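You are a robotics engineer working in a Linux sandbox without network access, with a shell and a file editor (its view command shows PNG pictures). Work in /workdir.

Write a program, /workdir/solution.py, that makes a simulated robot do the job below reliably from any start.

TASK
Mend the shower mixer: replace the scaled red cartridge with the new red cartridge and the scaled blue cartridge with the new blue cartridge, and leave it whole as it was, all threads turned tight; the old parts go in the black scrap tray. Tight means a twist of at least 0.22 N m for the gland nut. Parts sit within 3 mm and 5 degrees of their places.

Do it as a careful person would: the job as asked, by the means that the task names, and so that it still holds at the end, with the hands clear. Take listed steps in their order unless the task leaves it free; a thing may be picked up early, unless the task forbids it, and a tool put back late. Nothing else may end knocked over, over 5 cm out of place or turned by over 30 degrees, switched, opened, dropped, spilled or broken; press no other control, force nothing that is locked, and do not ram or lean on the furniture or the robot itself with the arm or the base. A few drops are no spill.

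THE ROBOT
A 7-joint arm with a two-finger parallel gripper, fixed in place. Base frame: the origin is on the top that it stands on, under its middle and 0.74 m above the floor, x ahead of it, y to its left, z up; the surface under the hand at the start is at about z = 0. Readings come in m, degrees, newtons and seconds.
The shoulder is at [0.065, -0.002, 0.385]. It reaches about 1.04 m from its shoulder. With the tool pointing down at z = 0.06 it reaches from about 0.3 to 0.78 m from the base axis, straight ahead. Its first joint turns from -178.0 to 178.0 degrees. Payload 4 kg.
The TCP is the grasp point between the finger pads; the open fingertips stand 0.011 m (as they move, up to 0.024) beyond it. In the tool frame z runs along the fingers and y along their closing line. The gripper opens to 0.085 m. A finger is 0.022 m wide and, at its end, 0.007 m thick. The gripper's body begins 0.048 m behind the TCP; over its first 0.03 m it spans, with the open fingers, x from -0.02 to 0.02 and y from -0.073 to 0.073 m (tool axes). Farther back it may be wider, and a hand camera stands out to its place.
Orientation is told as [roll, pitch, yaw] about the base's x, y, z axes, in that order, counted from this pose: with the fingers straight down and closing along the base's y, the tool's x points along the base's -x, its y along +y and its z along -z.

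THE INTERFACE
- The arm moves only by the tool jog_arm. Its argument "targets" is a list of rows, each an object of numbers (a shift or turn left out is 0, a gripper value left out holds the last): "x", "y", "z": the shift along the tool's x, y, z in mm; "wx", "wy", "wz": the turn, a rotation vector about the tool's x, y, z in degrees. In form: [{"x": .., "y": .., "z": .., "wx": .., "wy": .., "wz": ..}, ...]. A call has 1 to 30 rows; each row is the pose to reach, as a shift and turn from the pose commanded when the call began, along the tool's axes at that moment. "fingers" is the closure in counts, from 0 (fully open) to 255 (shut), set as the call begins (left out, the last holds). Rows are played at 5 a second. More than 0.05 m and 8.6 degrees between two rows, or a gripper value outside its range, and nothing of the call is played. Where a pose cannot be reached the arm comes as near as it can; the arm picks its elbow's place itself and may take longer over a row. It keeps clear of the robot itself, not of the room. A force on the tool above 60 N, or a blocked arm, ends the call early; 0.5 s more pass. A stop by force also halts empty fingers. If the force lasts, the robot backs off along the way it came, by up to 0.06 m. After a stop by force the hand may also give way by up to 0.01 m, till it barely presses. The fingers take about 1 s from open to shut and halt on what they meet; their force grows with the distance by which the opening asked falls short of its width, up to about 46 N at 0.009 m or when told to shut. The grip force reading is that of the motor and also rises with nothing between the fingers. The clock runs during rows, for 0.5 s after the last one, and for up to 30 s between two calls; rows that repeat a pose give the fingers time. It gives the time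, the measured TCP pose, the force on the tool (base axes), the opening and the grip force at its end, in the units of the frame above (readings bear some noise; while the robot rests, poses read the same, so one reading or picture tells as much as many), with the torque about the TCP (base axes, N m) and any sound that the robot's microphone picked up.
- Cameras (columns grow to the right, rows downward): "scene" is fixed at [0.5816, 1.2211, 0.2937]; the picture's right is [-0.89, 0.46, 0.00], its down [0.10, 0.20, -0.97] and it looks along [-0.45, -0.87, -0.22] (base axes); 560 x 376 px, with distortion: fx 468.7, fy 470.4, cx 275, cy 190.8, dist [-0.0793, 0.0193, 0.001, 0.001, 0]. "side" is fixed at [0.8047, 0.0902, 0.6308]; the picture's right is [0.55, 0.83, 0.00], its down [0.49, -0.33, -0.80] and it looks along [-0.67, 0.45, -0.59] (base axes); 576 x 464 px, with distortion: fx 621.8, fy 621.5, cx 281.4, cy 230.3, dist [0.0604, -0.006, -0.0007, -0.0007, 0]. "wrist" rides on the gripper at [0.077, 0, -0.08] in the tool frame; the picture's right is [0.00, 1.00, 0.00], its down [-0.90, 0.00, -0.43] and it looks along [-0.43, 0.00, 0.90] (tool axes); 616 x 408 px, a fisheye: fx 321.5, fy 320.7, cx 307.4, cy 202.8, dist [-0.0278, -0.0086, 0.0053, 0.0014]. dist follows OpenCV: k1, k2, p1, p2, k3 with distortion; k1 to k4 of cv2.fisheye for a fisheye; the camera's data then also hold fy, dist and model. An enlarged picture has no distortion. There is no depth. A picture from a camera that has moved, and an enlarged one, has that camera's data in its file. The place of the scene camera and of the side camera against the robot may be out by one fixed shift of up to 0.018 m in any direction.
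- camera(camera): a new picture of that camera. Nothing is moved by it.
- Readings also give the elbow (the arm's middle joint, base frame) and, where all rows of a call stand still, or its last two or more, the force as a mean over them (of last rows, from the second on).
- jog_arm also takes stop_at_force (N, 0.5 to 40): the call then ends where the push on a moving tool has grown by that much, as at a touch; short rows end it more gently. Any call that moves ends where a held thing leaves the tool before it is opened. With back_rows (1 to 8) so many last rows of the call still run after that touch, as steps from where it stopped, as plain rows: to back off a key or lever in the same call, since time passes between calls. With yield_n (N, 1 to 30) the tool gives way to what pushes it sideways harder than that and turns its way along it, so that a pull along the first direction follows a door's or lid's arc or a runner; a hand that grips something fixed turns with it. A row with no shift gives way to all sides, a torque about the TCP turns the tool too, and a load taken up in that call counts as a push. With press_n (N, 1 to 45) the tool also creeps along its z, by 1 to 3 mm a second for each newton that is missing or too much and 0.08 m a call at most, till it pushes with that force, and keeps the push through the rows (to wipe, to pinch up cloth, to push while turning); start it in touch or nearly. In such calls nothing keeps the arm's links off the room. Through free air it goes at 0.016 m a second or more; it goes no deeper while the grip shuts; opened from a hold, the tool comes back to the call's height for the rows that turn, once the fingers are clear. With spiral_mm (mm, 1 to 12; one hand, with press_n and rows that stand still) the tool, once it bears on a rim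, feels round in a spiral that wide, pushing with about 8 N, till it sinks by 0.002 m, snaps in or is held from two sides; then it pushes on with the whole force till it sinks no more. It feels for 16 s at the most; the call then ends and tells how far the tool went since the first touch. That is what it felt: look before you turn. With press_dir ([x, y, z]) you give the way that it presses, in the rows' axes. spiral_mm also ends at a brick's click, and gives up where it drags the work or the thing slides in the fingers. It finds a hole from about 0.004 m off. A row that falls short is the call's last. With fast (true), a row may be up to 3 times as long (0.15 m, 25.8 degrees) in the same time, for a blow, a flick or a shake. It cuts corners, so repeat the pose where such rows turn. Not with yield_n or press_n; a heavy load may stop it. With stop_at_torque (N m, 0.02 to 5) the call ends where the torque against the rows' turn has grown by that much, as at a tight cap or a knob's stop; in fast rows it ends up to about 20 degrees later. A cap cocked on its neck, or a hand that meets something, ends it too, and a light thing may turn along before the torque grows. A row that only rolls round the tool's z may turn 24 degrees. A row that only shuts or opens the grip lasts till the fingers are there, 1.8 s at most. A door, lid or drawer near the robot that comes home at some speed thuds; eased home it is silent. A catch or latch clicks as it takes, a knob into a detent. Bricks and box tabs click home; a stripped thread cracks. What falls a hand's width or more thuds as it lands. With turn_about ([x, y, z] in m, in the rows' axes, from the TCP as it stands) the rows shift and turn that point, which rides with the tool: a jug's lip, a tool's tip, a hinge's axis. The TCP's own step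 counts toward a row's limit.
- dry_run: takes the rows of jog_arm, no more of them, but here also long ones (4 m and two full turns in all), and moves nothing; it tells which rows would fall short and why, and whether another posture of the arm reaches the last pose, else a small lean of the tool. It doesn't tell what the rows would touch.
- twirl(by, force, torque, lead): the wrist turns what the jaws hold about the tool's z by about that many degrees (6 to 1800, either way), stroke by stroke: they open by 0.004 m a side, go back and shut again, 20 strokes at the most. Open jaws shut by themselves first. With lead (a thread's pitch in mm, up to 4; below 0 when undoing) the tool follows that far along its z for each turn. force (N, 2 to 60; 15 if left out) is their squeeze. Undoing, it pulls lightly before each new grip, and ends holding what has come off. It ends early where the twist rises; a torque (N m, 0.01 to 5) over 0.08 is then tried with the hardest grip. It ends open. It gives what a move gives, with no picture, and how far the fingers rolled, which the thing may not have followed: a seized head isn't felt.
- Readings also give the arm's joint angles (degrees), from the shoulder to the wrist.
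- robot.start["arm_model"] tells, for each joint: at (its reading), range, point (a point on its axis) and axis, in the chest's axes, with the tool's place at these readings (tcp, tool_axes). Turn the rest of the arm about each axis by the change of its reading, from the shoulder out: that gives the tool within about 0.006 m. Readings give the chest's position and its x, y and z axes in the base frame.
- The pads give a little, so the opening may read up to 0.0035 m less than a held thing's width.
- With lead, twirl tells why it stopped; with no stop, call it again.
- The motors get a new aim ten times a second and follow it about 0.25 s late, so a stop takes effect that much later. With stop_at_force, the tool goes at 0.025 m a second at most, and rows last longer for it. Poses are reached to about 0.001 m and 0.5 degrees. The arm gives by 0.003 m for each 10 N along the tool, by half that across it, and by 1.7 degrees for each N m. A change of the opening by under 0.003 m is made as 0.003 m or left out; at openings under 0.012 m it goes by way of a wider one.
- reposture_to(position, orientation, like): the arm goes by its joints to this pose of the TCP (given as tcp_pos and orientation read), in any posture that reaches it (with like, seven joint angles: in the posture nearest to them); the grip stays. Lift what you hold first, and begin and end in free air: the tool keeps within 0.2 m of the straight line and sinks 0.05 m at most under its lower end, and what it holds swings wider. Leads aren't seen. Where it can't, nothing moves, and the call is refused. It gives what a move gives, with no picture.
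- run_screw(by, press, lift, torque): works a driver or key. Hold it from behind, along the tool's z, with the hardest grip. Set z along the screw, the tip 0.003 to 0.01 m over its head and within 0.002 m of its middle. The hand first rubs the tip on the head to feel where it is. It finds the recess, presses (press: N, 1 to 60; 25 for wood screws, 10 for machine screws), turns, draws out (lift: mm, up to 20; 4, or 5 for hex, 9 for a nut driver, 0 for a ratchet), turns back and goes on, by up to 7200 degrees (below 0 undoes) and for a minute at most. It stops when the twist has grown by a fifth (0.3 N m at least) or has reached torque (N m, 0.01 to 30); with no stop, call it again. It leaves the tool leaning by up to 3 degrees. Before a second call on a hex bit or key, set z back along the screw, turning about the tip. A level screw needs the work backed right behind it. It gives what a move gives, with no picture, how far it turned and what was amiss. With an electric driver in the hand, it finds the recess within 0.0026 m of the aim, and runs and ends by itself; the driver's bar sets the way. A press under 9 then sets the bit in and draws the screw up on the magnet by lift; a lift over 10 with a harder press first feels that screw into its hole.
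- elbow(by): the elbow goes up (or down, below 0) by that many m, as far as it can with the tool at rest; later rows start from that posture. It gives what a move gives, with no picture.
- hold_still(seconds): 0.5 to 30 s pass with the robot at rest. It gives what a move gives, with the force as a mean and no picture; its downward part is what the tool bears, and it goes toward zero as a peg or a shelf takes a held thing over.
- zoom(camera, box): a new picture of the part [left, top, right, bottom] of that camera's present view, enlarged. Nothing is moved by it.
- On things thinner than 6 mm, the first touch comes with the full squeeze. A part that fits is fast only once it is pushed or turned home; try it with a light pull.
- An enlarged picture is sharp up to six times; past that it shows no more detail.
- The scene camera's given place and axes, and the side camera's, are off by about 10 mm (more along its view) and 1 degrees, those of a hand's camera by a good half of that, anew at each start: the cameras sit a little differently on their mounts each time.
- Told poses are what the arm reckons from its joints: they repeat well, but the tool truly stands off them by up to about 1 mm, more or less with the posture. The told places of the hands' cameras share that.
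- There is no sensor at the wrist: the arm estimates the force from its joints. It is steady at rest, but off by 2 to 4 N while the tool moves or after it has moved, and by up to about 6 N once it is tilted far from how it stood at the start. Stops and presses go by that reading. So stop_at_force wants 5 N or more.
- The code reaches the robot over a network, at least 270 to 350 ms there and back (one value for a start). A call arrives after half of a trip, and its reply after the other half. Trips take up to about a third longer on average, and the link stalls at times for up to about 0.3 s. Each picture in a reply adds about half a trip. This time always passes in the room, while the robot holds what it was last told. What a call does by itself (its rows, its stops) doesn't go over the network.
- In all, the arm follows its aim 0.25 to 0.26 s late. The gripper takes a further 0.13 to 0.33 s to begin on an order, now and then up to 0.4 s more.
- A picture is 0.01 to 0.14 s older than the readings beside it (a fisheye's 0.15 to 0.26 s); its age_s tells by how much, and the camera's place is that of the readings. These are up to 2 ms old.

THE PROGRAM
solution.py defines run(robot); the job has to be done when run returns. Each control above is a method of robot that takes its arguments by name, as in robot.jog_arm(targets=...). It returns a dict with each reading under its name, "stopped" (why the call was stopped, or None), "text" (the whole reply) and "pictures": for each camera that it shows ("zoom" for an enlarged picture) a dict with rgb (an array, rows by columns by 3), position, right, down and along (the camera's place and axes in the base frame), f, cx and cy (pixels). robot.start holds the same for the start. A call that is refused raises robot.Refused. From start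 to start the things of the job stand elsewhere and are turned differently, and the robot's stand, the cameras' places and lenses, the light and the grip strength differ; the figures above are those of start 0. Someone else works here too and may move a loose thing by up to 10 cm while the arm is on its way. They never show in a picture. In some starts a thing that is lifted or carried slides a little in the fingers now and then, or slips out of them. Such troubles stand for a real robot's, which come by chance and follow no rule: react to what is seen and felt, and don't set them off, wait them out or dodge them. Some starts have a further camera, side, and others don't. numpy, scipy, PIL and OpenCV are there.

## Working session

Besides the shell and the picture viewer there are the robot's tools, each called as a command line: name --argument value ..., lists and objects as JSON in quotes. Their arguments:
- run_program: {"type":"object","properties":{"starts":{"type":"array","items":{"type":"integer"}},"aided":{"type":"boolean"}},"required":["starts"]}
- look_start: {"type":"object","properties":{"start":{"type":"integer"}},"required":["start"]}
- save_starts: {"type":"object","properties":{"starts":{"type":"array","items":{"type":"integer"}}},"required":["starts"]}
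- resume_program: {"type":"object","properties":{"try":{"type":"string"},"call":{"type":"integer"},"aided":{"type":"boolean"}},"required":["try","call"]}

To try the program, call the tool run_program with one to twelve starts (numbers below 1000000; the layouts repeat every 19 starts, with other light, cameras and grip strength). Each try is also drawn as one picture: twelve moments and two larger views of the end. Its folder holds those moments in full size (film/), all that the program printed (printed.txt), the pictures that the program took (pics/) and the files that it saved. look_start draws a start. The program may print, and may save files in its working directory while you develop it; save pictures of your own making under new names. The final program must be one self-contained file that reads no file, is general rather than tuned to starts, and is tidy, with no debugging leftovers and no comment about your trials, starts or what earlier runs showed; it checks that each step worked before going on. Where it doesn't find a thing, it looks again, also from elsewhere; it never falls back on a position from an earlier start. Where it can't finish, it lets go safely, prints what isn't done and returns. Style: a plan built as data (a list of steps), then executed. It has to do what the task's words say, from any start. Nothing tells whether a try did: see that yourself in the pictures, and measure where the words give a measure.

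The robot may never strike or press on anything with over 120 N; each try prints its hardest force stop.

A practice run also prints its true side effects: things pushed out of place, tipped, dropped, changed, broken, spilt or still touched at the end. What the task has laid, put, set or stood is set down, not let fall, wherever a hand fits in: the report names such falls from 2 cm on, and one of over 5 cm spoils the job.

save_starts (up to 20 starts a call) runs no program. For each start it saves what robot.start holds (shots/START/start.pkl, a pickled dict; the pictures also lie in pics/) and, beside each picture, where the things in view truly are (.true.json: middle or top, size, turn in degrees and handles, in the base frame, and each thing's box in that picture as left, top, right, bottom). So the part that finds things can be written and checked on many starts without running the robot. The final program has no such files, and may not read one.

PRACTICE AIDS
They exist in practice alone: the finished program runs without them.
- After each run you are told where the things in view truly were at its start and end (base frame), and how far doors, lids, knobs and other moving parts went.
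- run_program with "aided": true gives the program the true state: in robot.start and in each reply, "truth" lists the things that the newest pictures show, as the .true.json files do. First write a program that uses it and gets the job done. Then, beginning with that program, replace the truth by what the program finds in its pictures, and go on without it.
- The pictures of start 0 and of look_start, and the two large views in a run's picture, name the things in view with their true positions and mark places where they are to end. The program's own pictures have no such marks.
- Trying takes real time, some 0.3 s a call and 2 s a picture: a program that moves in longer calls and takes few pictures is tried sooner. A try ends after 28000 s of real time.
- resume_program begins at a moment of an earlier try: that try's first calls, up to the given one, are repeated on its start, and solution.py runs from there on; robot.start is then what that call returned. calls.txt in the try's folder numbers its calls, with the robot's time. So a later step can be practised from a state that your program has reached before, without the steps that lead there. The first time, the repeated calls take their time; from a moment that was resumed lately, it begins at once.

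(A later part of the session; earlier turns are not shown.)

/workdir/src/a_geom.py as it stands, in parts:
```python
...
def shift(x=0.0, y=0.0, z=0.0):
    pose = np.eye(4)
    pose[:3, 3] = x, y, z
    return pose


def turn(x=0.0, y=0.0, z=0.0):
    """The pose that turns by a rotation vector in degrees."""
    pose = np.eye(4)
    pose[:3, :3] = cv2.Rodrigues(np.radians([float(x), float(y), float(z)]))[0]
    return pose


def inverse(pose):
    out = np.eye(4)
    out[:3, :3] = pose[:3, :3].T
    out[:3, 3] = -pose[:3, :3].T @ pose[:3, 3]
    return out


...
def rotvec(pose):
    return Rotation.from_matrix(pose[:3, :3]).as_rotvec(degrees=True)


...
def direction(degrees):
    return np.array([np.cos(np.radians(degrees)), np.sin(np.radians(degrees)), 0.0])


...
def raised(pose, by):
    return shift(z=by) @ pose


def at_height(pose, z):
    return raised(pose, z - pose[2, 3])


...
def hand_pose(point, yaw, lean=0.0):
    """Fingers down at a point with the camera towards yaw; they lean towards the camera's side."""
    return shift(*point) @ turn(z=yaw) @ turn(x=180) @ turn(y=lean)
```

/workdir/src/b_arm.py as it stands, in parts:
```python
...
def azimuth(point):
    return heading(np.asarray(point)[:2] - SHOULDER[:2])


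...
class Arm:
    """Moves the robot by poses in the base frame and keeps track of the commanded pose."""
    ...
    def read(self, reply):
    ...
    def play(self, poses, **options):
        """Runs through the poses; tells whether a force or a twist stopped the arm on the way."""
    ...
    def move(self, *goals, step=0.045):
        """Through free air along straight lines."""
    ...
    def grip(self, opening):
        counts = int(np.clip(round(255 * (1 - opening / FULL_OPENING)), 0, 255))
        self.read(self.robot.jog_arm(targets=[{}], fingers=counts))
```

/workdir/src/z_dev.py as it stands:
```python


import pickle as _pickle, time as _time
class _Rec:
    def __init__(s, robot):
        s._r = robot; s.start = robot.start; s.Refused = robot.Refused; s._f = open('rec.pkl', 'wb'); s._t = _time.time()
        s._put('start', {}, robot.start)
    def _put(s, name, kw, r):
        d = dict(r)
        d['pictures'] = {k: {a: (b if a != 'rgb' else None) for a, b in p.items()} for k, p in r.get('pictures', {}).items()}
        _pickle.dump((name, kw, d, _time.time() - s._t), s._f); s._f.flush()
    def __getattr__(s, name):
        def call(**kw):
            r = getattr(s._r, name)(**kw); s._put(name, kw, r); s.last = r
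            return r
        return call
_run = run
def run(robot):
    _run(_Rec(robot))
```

View /workdir/tmp/m.png

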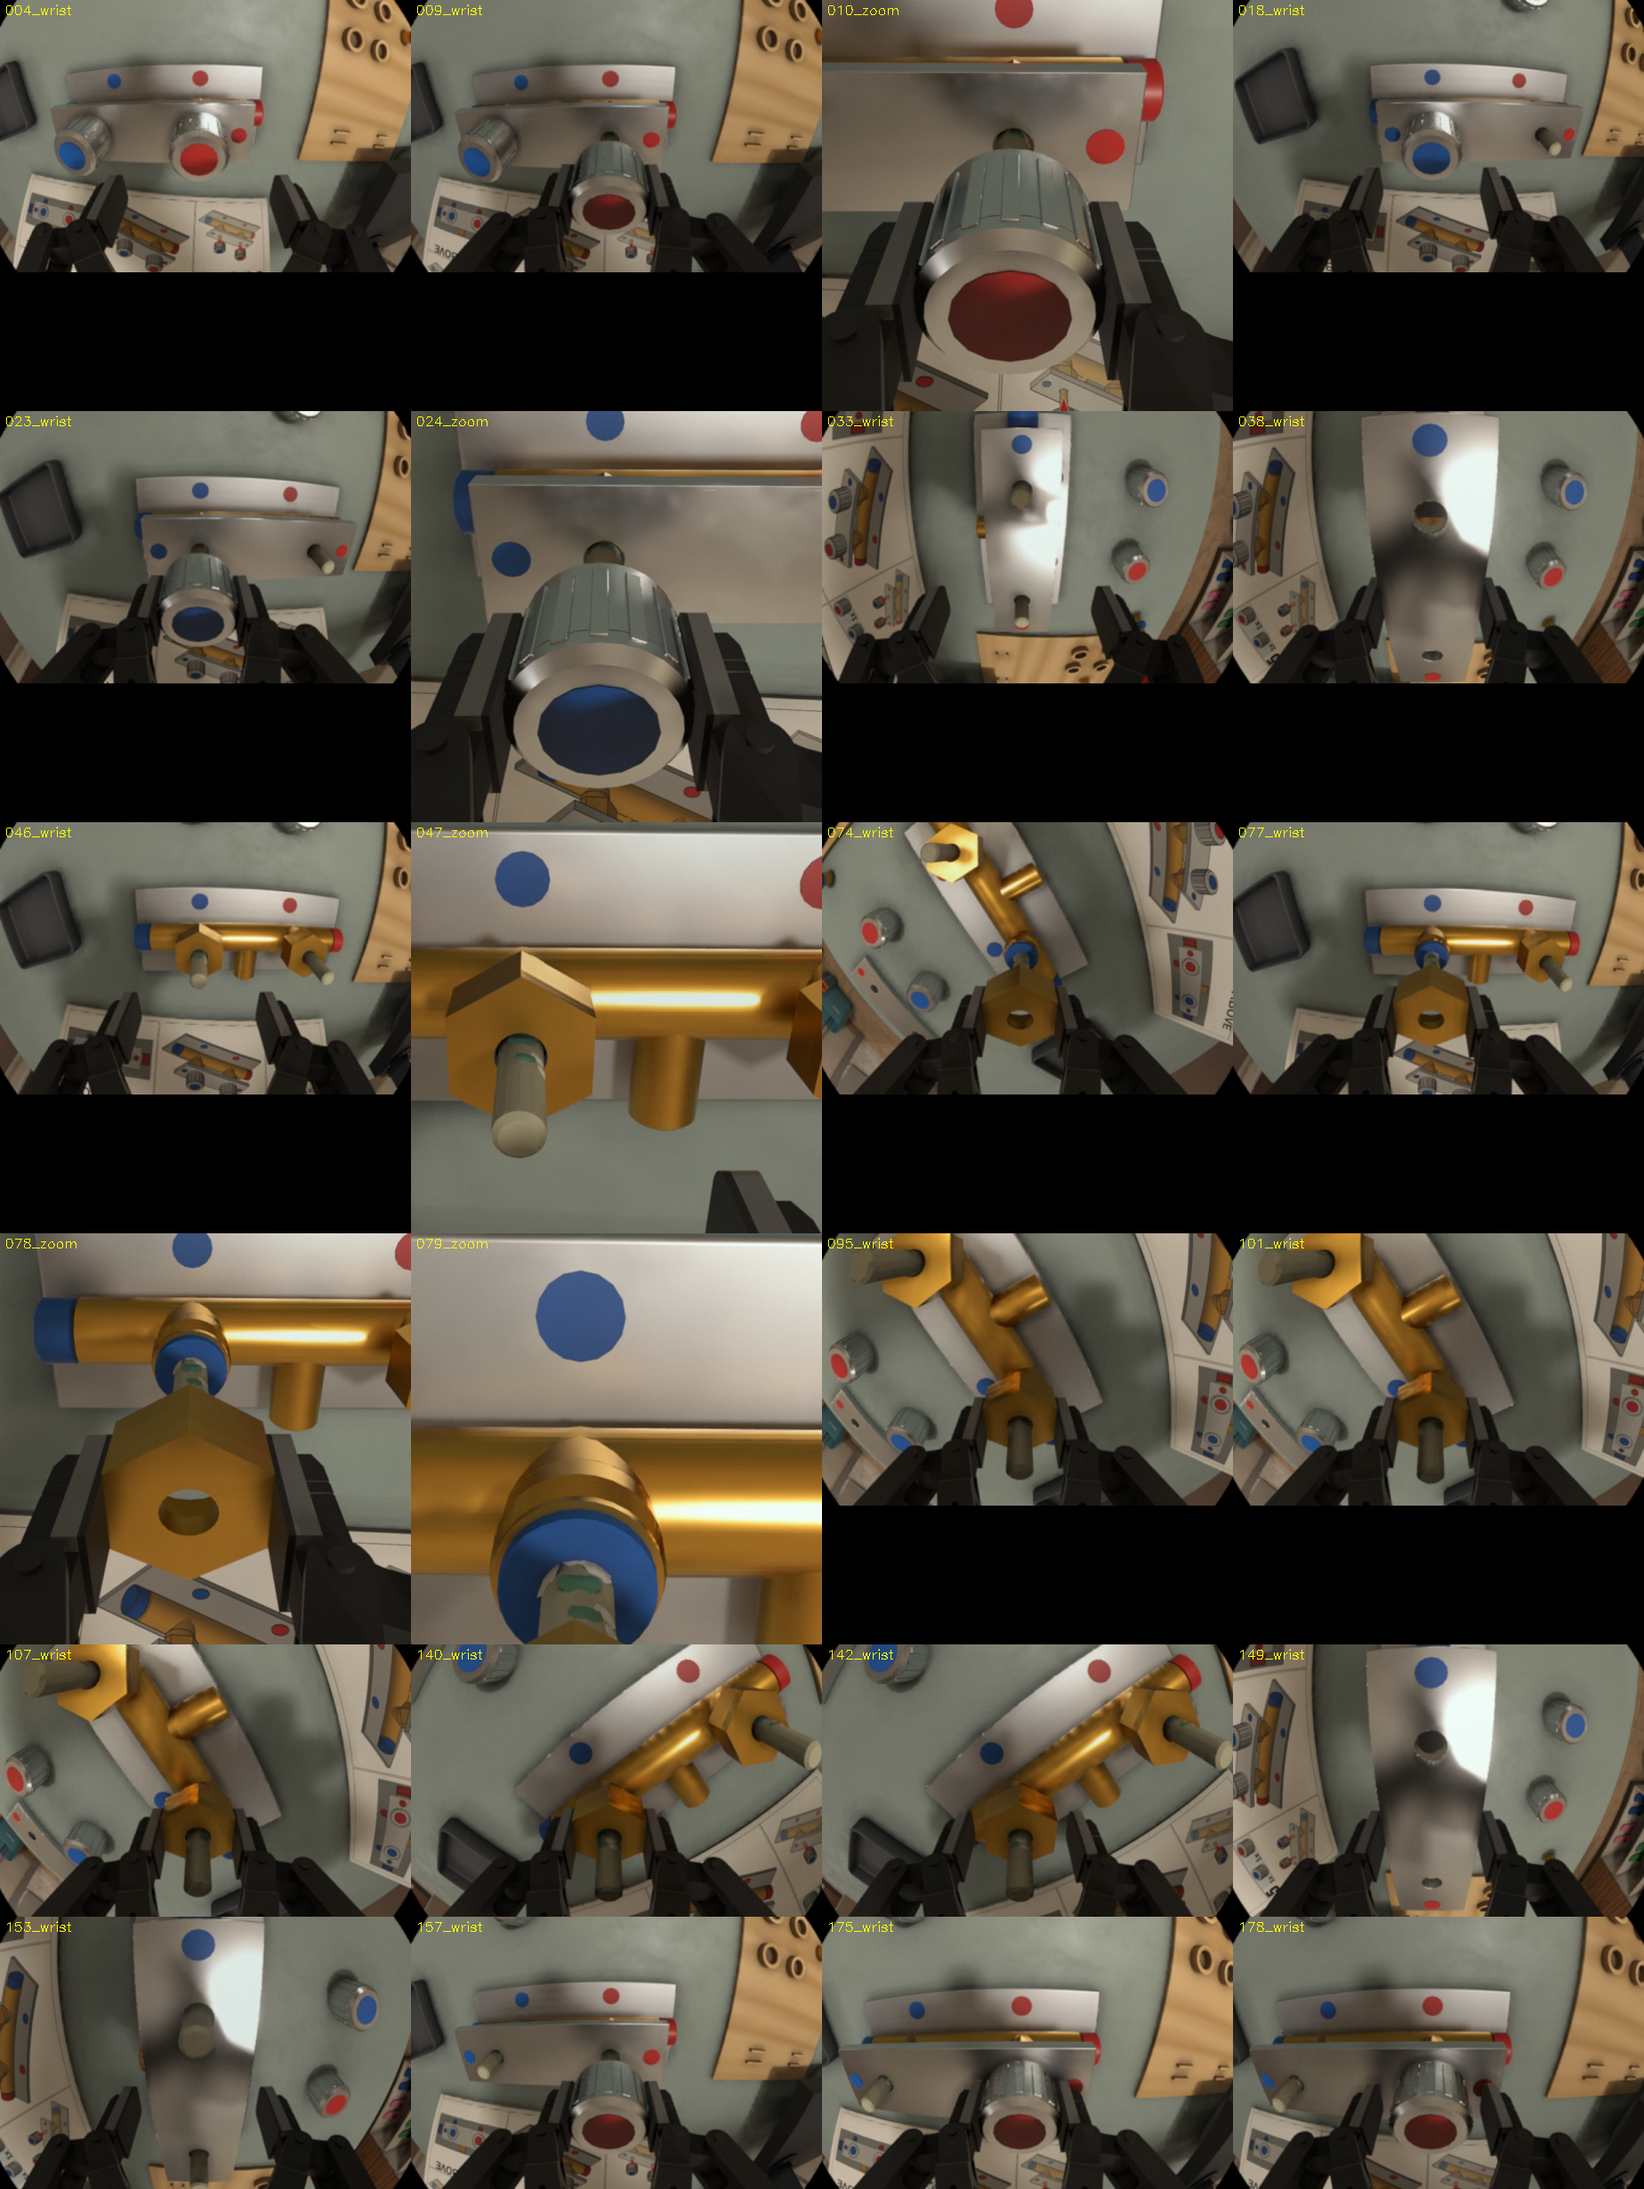

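```bash
cd /workdir; cat > src/x_exp.py <<'E'
def P(*a):
    with open('log.txt','a') as f: print(*a,file=f)
def run(robot):
    a=Arm(robot)
    def log(tag):
        r=a.reply; P(tag,r['t'],np.round(a.pose[:3,3]*1000,1),'e',np.round((a.pose-a.aim)[:3,3]*1000,1),'yaw',r['orientation'][2],'dy',round(rotvec(inverse(a.aim)@a.pose)[2],1),'F',r['force'],'T',r['torque'],'gap',r['finger_gap'],'q',[round(r['joint angles'][i]) for i in (0,2,6)],(r['stopped'] or '')[:40],a.heard)
    def pic(*n):
        r=robot.camera(camera='wrist')
        if n: P('     ',[(t['name'][:10],t.get('centre'),t.get('yaw'),t.get('tilt')) for t in r['truth'] if any(k in t['name'] for k in n)])
    def zoom(box=(188,120,428,360)): robot.zoom(camera='wrist',box=list(box))
    def slow(dz,step=.002,**k):
        n=int(np.ceil(abs(dz)/step)); return a.play([raised(a.aim,dz*(i+1)/n) for i in range(n)],**k)
    def stroke(deg,lead,rate=15,**k):
        n=int(np.ceil(abs(deg)/rate)); s=a.aim
        return a.play([s@turn(z=deg*(i+1)/n)@shift(z=lead*deg/360*(i+1)/n) for i in range(n)],**k)
    t=[t for t in robot.start['truth'] if 'shower' in t['name']][0]
    M=np.array(t['centre']); yaw=t['yaw']; u=direction(yaw); v=direction(yaw+90); red=M-.05*u; blue=M+.05*u
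    mode={75:0,70:1,74:2,64:3}[int(yaw)]
    H=lambda p,z,yaw: hand_pose([p[0],p[1],z],yaw)
    az=azimuth(M); Y=yaw-90
    a.move(at_height(a.aim,0.38),H(M,.38,az)); log('start')
    def tolerance(name,ref,zs,depth,offs):
        for dx,dy in offs:
            a.move(at_height(ref,zs)@shift(dx/1000,dy/1000),step=.01); slow(-depth,stop_at_force=6); log(f'{name} {dx} {dy}')
            a.move(at_height(a.aim,zs),step=.01)
    park=[M-.13*v-.05*u,M-.13*v+.05*u]
    for h,q in zip((red,blue),park):
        a.move(H(h,.16,Y)); pic(); a.move(H(h,.11,Y)); a.grip(0); log('handle'); ref=a.pose.copy()
        a.move(H(h,.15,Y),step=.01); pic()
        if mode==0 and h is red: tolerance('H',ref,.143,.02,[(1,0),(-1,0),(2,0),(-2,0),(0,2),(0,-2),(3,0),(0,3)]); pic('red top','body')
        a.move(H(h,.15,Y),H(q,.15,Y),H(q,.032,Y)); slow(-.008,stop_at_force=6); a.grip(.06); a.move(H(q,.11,Y)); pic(); a.move(H(q,.15,Y))
    a.grip(.085); a.move(H(M,.15,yaw)); pic(); a.move(H(M,.088,yaw)); a.grip(0); ref=a.pose.copy(); a.move(H(M,.135,yaw),step=.01); pic()
    if mode==1: tolerance('P',ref,.131,.018,[(1,0),(-1,0),(2,0),(-2,0),(0,1),(0,-1),(0,2),(3,0)]); pic('plate','body')
    Q=M-.21*v; a.move(H(M,.135,yaw),H(Q,.135,yaw),H(Q,.03,yaw)); slow(-.015,stop_at_force=6); log('plate'); a.grip(.07); a.move(H(Q,.15,yaw)); pic()
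    if mode<2:
        a.move(H(red,.15,Y)); pic(); a.move(H(red,.074,Y)); a.grip(0); log('gripped')
        for j in range(5): stroke(-3,.002,3); log('undo')
        stroke(-60,.002); log('undo')
        stroke(50,.002); log('in')
        for j in range(30):
            stroke(3,.002,3); log('tight')
            if a.torque[2]>(.6,1.0)[mode] or a.heard: break
        pic('nut','body'); a.grip(.06); log('open'); pic('nut','body'); a.move(at_height(a.aim,.15))
        a.move(H(blue,.15,Y)); a.move(H(blue,.074,Y)); a.grip(0); log('gripped')
        for rate,lim in ((15,.3),(6,.3),(3,.3),(6,.4)):
            stroke(-90,.002); log('undo')
            stroke(90 if rate==3 else 150,.002,rate,stop_at_torque=lim); log(f'stop {rate} {lim}'); P(a.reply['text'][:300])
            a.read(robot.hold_still(seconds=1)); log('still')
        pic('nut','body'); a.grip(.06); log('open'); a.move(at_height(a.aim,.15))
        return
    a.move(H(red,.15,Y)); pic(); a.move(H(red,.15,Y-60)); a.move(H(red,.074,Y-60)); a.grip(0); log('gripped')
    for k in range(4):
        stroke(-300,.002,stop_at_torque=.7); log('undo')
        if k<3: a.grip(.056); stroke(300,0,22); a.grip(0)
    slow(.006,stop_at_force=8); log('pull'); a.move(at_height(a.aim,.135),step=.015); stroke(240,0,22); pic('nut','body'); ref=a.pose.copy()
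    if mode==2:
        for dx,dy in [(0,0),(1,0),(-1,0),(0,1),(0,-1),(2,0),(-2,0),(0,2),(0,-2),(3,0)]:
            a.move(at_height(ref,.135)@shift(dx/1000,dy/1000),step=.01); slow(-.06,.004,stop_at_force=6); log(f'N {dx} {dy}')
            a.move(at_height(a.aim,.135),step=.02)
        pic('nut','body')
    q=M-.13*v-.14*u
    a.move(H(q,.135,Y),H(q,.032,Y)); slow(-.012,stop_at_force=6); log('nut down'); a.grip(.06); a.move(H(q,.11,Y)); pic('nut'); zoom(); a.move(H(q,.15,Y))
    a.move(H(red,.15,Y)); pic(); zoom(); a.move(H(red,.102,Y)); a.grip(0); log('cart'); ref=a.pose.copy(); a.move(at_height(a.aim,.132),step=.01); pic('scaled','body'); zoom((228,90,388,250))
    if mode==3:
        tolerance('C',ref,.127,.022,[(0,0),(1,0),(-1,0),(0,1),(0,-1),(2,0),(-2,0),(0,2),(0,-2),(3,0)]); pic('scaled','body')
    q=M-.13*v+.14*u
    a.move(at_height(a.aim,.18),H(q,.18,Y),H(q,.07,Y)); slow(-.012,stop_at_force=6); log('cart down'); a.grip(.06); a.move(H(q,.12,Y)); pic('scaled'); a.move(H(q,.16,Y),H(red,.15,Y)); pic(); zoom((228,90,388,250))
E
cat src/a_geom.py src/b_arm.py src/x_exp.py src/z_dev.py > solution.py
```

```text
(no output)
```

run_program --starts '[7,9,15,17]' --aided true

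```text
start 7: the program ran to its end; ended at 182 s after 108 calls; force stops 0; side effects: mixer plate on the floor; picture: runs/010_start7/film.png
truly, at the start (base frame, m): shower mixer body middle [0.339, 0.412, 0.03], turned 75.0 degrees; new red cartridge middle [0.346, 0.109, 0.043], turned 165.0 degrees; new blue cartridge middle [0.289, 0.174, 0.043], turned -67.0 degrees; cover plate middle [0.339, 0.412, 0.076], turned 75.0 degrees; gland nut middle [0.326, 0.364, 0.06], turned 75.0 degrees; red topped handle middle [0.326, 0.364, 0.101], turned 75.0 degrees; gland nut middle [0.352, 0.461, 0.06], turned 75.0 degrees; blue topped handle middle [0.352, 0.461, 0.101], turned 75.0 degrees; black scrap tray top [0.282, 0.661, 0.004], turned 71.0 degrees; cartridge board middle [0.32, 0.134, 0.01], turned 88.0 degrees
truly, at the end (base frame, m): shower mixer body middle [0.339, 0.413, 0.03], turned 75.0 degrees; new red cartridge middle [0.346, 0.109, 0.043], turned 165.0 degrees; new blue cartridge middle [0.289, 0.174, 0.043], turned -67.0 degrees; cover plate middle [0.66, -0.035, -0.712], turned -80.0 degrees; gland nut middle [0.326, 0.364, 0.06], turned 63.0 degrees; red topped handle middle [0.452, 0.33, 0.018], turned 67.0 degrees; gland nut middle [0.352, 0.461, 0.06], turned 66.0 degrees; blue topped handle middle [0.477, 0.427, 0.018], turned 74.0 degrees; scaled red cartridge middle [0.326, 0.364, 0.075], turned 74.0 degrees; scaled blue cartridge middle [0.352, 0.461, 0.075], turned 75.0 degrees; black scrap tray top [0.282, 0.661, 0.004], turned 71.0 degrees; scrap tray middle [0.282, 0.661, 0.014], turned 71.0 degrees; cartridge board middle [0.32, 0.134, 0.01], turned 88.0 degrees; mixer leaflet middle [-0.059, 0.445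, 0.133], turned 107.0 degrees

start 9: the program ran to its end; ended at 181 s after 110 calls; force stops 0; side effects: none; picture: runs/010_start9/film.png
truly, at the start (base frame, m): shower mixer body middle [0.324, 0.459, 0.03], turned 70.0 degrees; new red cartridge middle [0.433, 0.183, 0.043], turned 14.0 degrees; new blue cartridge middle [0.479, 0.281, 0.035], turned 112.0 degrees; cover plate middle [0.324, 0.459, 0.076], turned 70.0 degrees; gland nut middle [0.307, 0.412, 0.06], turned 70.0 degrees; red topped handle middle [0.307, 0.412, 0.101], turned 70.0 degrees; gland nut middle [0.341, 0.506, 0.06], turned 70.0 degrees; blue topped handle middle [0.341, 0.506, 0.101], turned 70.0 degrees; black scrap tray top [0.333, 0.69, 0.004], turned 62.0 degrees; mixer leaflet middle [0.002, 0.562, 0.133], turned 87.0 degrees; scrap tray middle [0.333, 0.69, 0.014], turned 62.0 degrees
truly, at the end (base frame, m): shower mixer body middle [0.323, 0.46, 0.03], turned 69.0 degrees; new red cartridge middle [0.433, 0.183, 0.043], turned 14.0 degrees; new blue cartridge middle [0.479, 0.281, 0.035], turned 112.0 degrees; cover plate middle [0.521, 0.388, 0.005], turned 70.0 degrees; gland nut middle [0.305, 0.413, 0.06], turned 52.0 degrees; red topped handle middle [0.429, 0.368, 0.018], turned 70.0 degrees; gland nut middle [0.341, 0.506, 0.06], turned 61.0 degrees; blue topped handle middle [0.463, 0.462, 0.018], turned 70.0 degrees; scaled red cartridge middle [0.305, 0.413, 0.075], turned 68.0 degrees; scaled blue cartridge middle [0.341, 0.506, 0.075], turned 69.0 degrees; black scrap tray top [0.333, 0.69, 0.004], turned 62.0 degrees; scrap tray middle [0.333, 0.69, 0.014], turned 62.0 degrees; mixer leaflet middle [0.002, 0.562, 0.133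], turned 87.0 degrees; cartridge board middle [0.308, 0.159, 0.01], turned 104.0 degrees
truly, parts that move: brown carton back bottom flap turns from 90 (shut) to 0 (open) degrees: 0 at the start, 0 to 0 on the way, 0 at the end; brown carton right bottom flap turns from 90 (shut) to 0 (open) degrees: -0 at the start, -0 to -0 on the way, -0 at the end; brown carton back wall turns from 90 (shut) to 0 (open) degrees: 178 at the start, 178 to 178 on the way, 178 at the end; brown carton front bottom flap turns from 90 (shut) to 0 (open) degrees: 0 at the start, 0 to 0 on the way, 0 at the end

start 15: the program crashed; ended at 183 s after 91 calls; force stops 1, the hardest at 79 N; side effects: mixer nut1 is still touched; picture: runs/010_start15/film.png
truly, at the start (base frame, m): shower mixer body middle [0.29, 0.483, 0.03], turned 74.0 degrees; new red cartridge middle [0.377, 0.173, 0.043], turned -22.0 degrees; new blue cartridge middle [0.431, 0.228, 0.043], turned 17.0 degrees; cover plate middle [0.29, 0.483, 0.076], turned 74.0 degrees; gland nut middle [0.276, 0.435, 0.06], turned 74.0 degrees; red topped handle middle [0.276, 0.435, 0.101], turned 74.0 degrees; gland nut middle [0.304, 0.531, 0.06], turned 74.0 degrees; blue topped handle middle [0.304, 0.531, 0.101], turned 74.0 degrees; black scrap tray top [0.373, 0.718, 0.004], turned 80.0 degrees; mixer leaflet middle [0.016, 0.527, 0.133], turned 110.0 degrees
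truly, at the end (base frame, m): shower mixer body middle [0.348, 0.389, 0.043], turned 81.0 degrees; new red cartridge middle [0.386, 0.131, 0.043], turned -19.0 degrees; new blue cartridge middle [0.436, 0.188, 0.043], turned 20.0 degrees; cover plate middle [0.492, 0.426, 0.005], turned 74.0 degrees; gland nut middle [0.381, 0.329, 0.11], turned -49.0 degrees; red topped handle middle [0.411, 0.395, 0.018], turned 84.0 degrees; gland nut middle [0.366, 0.436, 0.071], turned 81.0 degrees; blue topped handle middle [0.429, 0.495, 0.018], turned 74.0 degrees; scaled red cartridge middle [0.358, 0.335, 0.085], turned 79.0 degrees; scaled blue cartridge middle [0.371, 0.435, 0.085], turned 81.0 degrees; black scrap tray top [0.373, 0.718, 0.004], turned 80.0 degrees; cartridge board middle [0.372, 0.153, 0.01], turned 85.0 degrees; scrap tray middle [0.373, 0.718, 0.014], turned 80.0 degrees; mixer leaflet middle [0.016, 0.527, 0.133], turned 110.0 degrees
Traceback (most recent call last):
  File "solution.py", line 298, in run
    _run(_Rec(robot))
    ~~~~^^^^^^^^^^^^^
  File "solution.py", line 274, in run
    a.move(H(q,.135,Y),H(q,.032,Y)); slow(-.012,stop_at_force=6); log('nut down'); a.grip(.06); a.move(H(q,.11,Y)); pic('nut'); zoom(); a.move(H(q,.15,Y))
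    ~~~~~~^^^^^^^^^^^^^^^^^^^^^^^^^
  File "solution.py", line 204, in move
    raise Trouble("the arm met something: " + str(self.reply["stopped"]))
<run_path>.Trouble: the arm met something: stopped in row 10: the force on the tool passed its limit at 79 N (the readings are from after the stop); the commanded pose is now the measured one

start 17: the program ran to its end; ended at 218 s after 113 calls; force stops 0; side effects: none; picture: runs/010_start17/film.png
truly, at the start (base frame, m): shower mixer body middle [0.314, 0.521, 0.03], turned 64.0 degrees; new red cartridge middle [0.402, 0.187, 0.043], turned 153.0 degrees; new blue cartridge middle [0.411, 0.266, 0.043], turned 86.0 degrees; cover plate middle [0.314, 0.521, 0.076], turned 64.0 degrees; gland nut middle [0.292, 0.476, 0.06], turned 64.0 degrees; red topped handle middle [0.292, 0.476, 0.101], turned 64.0 degrees; gland nut middle [0.336, 0.566, 0.06], turned 64.0 degrees; blue topped handle middle [0.336, 0.566, 0.101], turned 64.0 degrees; black scrap tray top [0.378, 0.781, 0.004], turned 96.0 degrees; mixer leaflet middle [0.045, 0.53, 0.133], turned 98.0 degrees; iron heat dial middle [-0.435, 0.309, 0.199], turned to 0.0 degrees (shut 0.0, open 270.0)
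truly, at the end (base frame, m): shower mixer body middle [0.314, 0.521, 0.03], turned 64.0 degrees; new red cartridge middle [0.402, 0.187, 0.043], turned 153.0 degrees; new blue cartridge middle [0.411, 0.266, 0.043], turned 86.0 degrees; cover plate middle [0.502, 0.429, 0.005], turned 64.0 degrees; gland nut middle [0.37, 0.338, 0.019], turned -56.0 degrees; red topped handle middle [0.409, 0.418, 0.018], turned 64.0 degrees; gland nut middle [0.336, 0.566, 0.06], turned 64.0 degrees; blue topped handle middle [0.453, 0.509, 0.018], turned 64.0 degrees; scaled red cartridge middle [0.493, 0.591, 0.035], turned 64.0 degrees; scaled blue cartridge middle [0.336, 0.566, 0.075], turned 64.0 degrees; black scrap tray top [0.378, 0.781, 0.004], turned 96.0 degrees; mixer leaflet middle [0.045, 0.53, 0.133], turned 98.0 degrees; cartridge board middle [0.405, 0.213, 0.01], turned 65.0 degrees; scrap tray middle [0.378, 0.781, 0.014], turned 96.0 degrees
truly, parts that move: iron heat dial turns from 0 (shut) to 270 (open) degrees: 0 at the start, 0 to 0 on the way, 0 at the end
```

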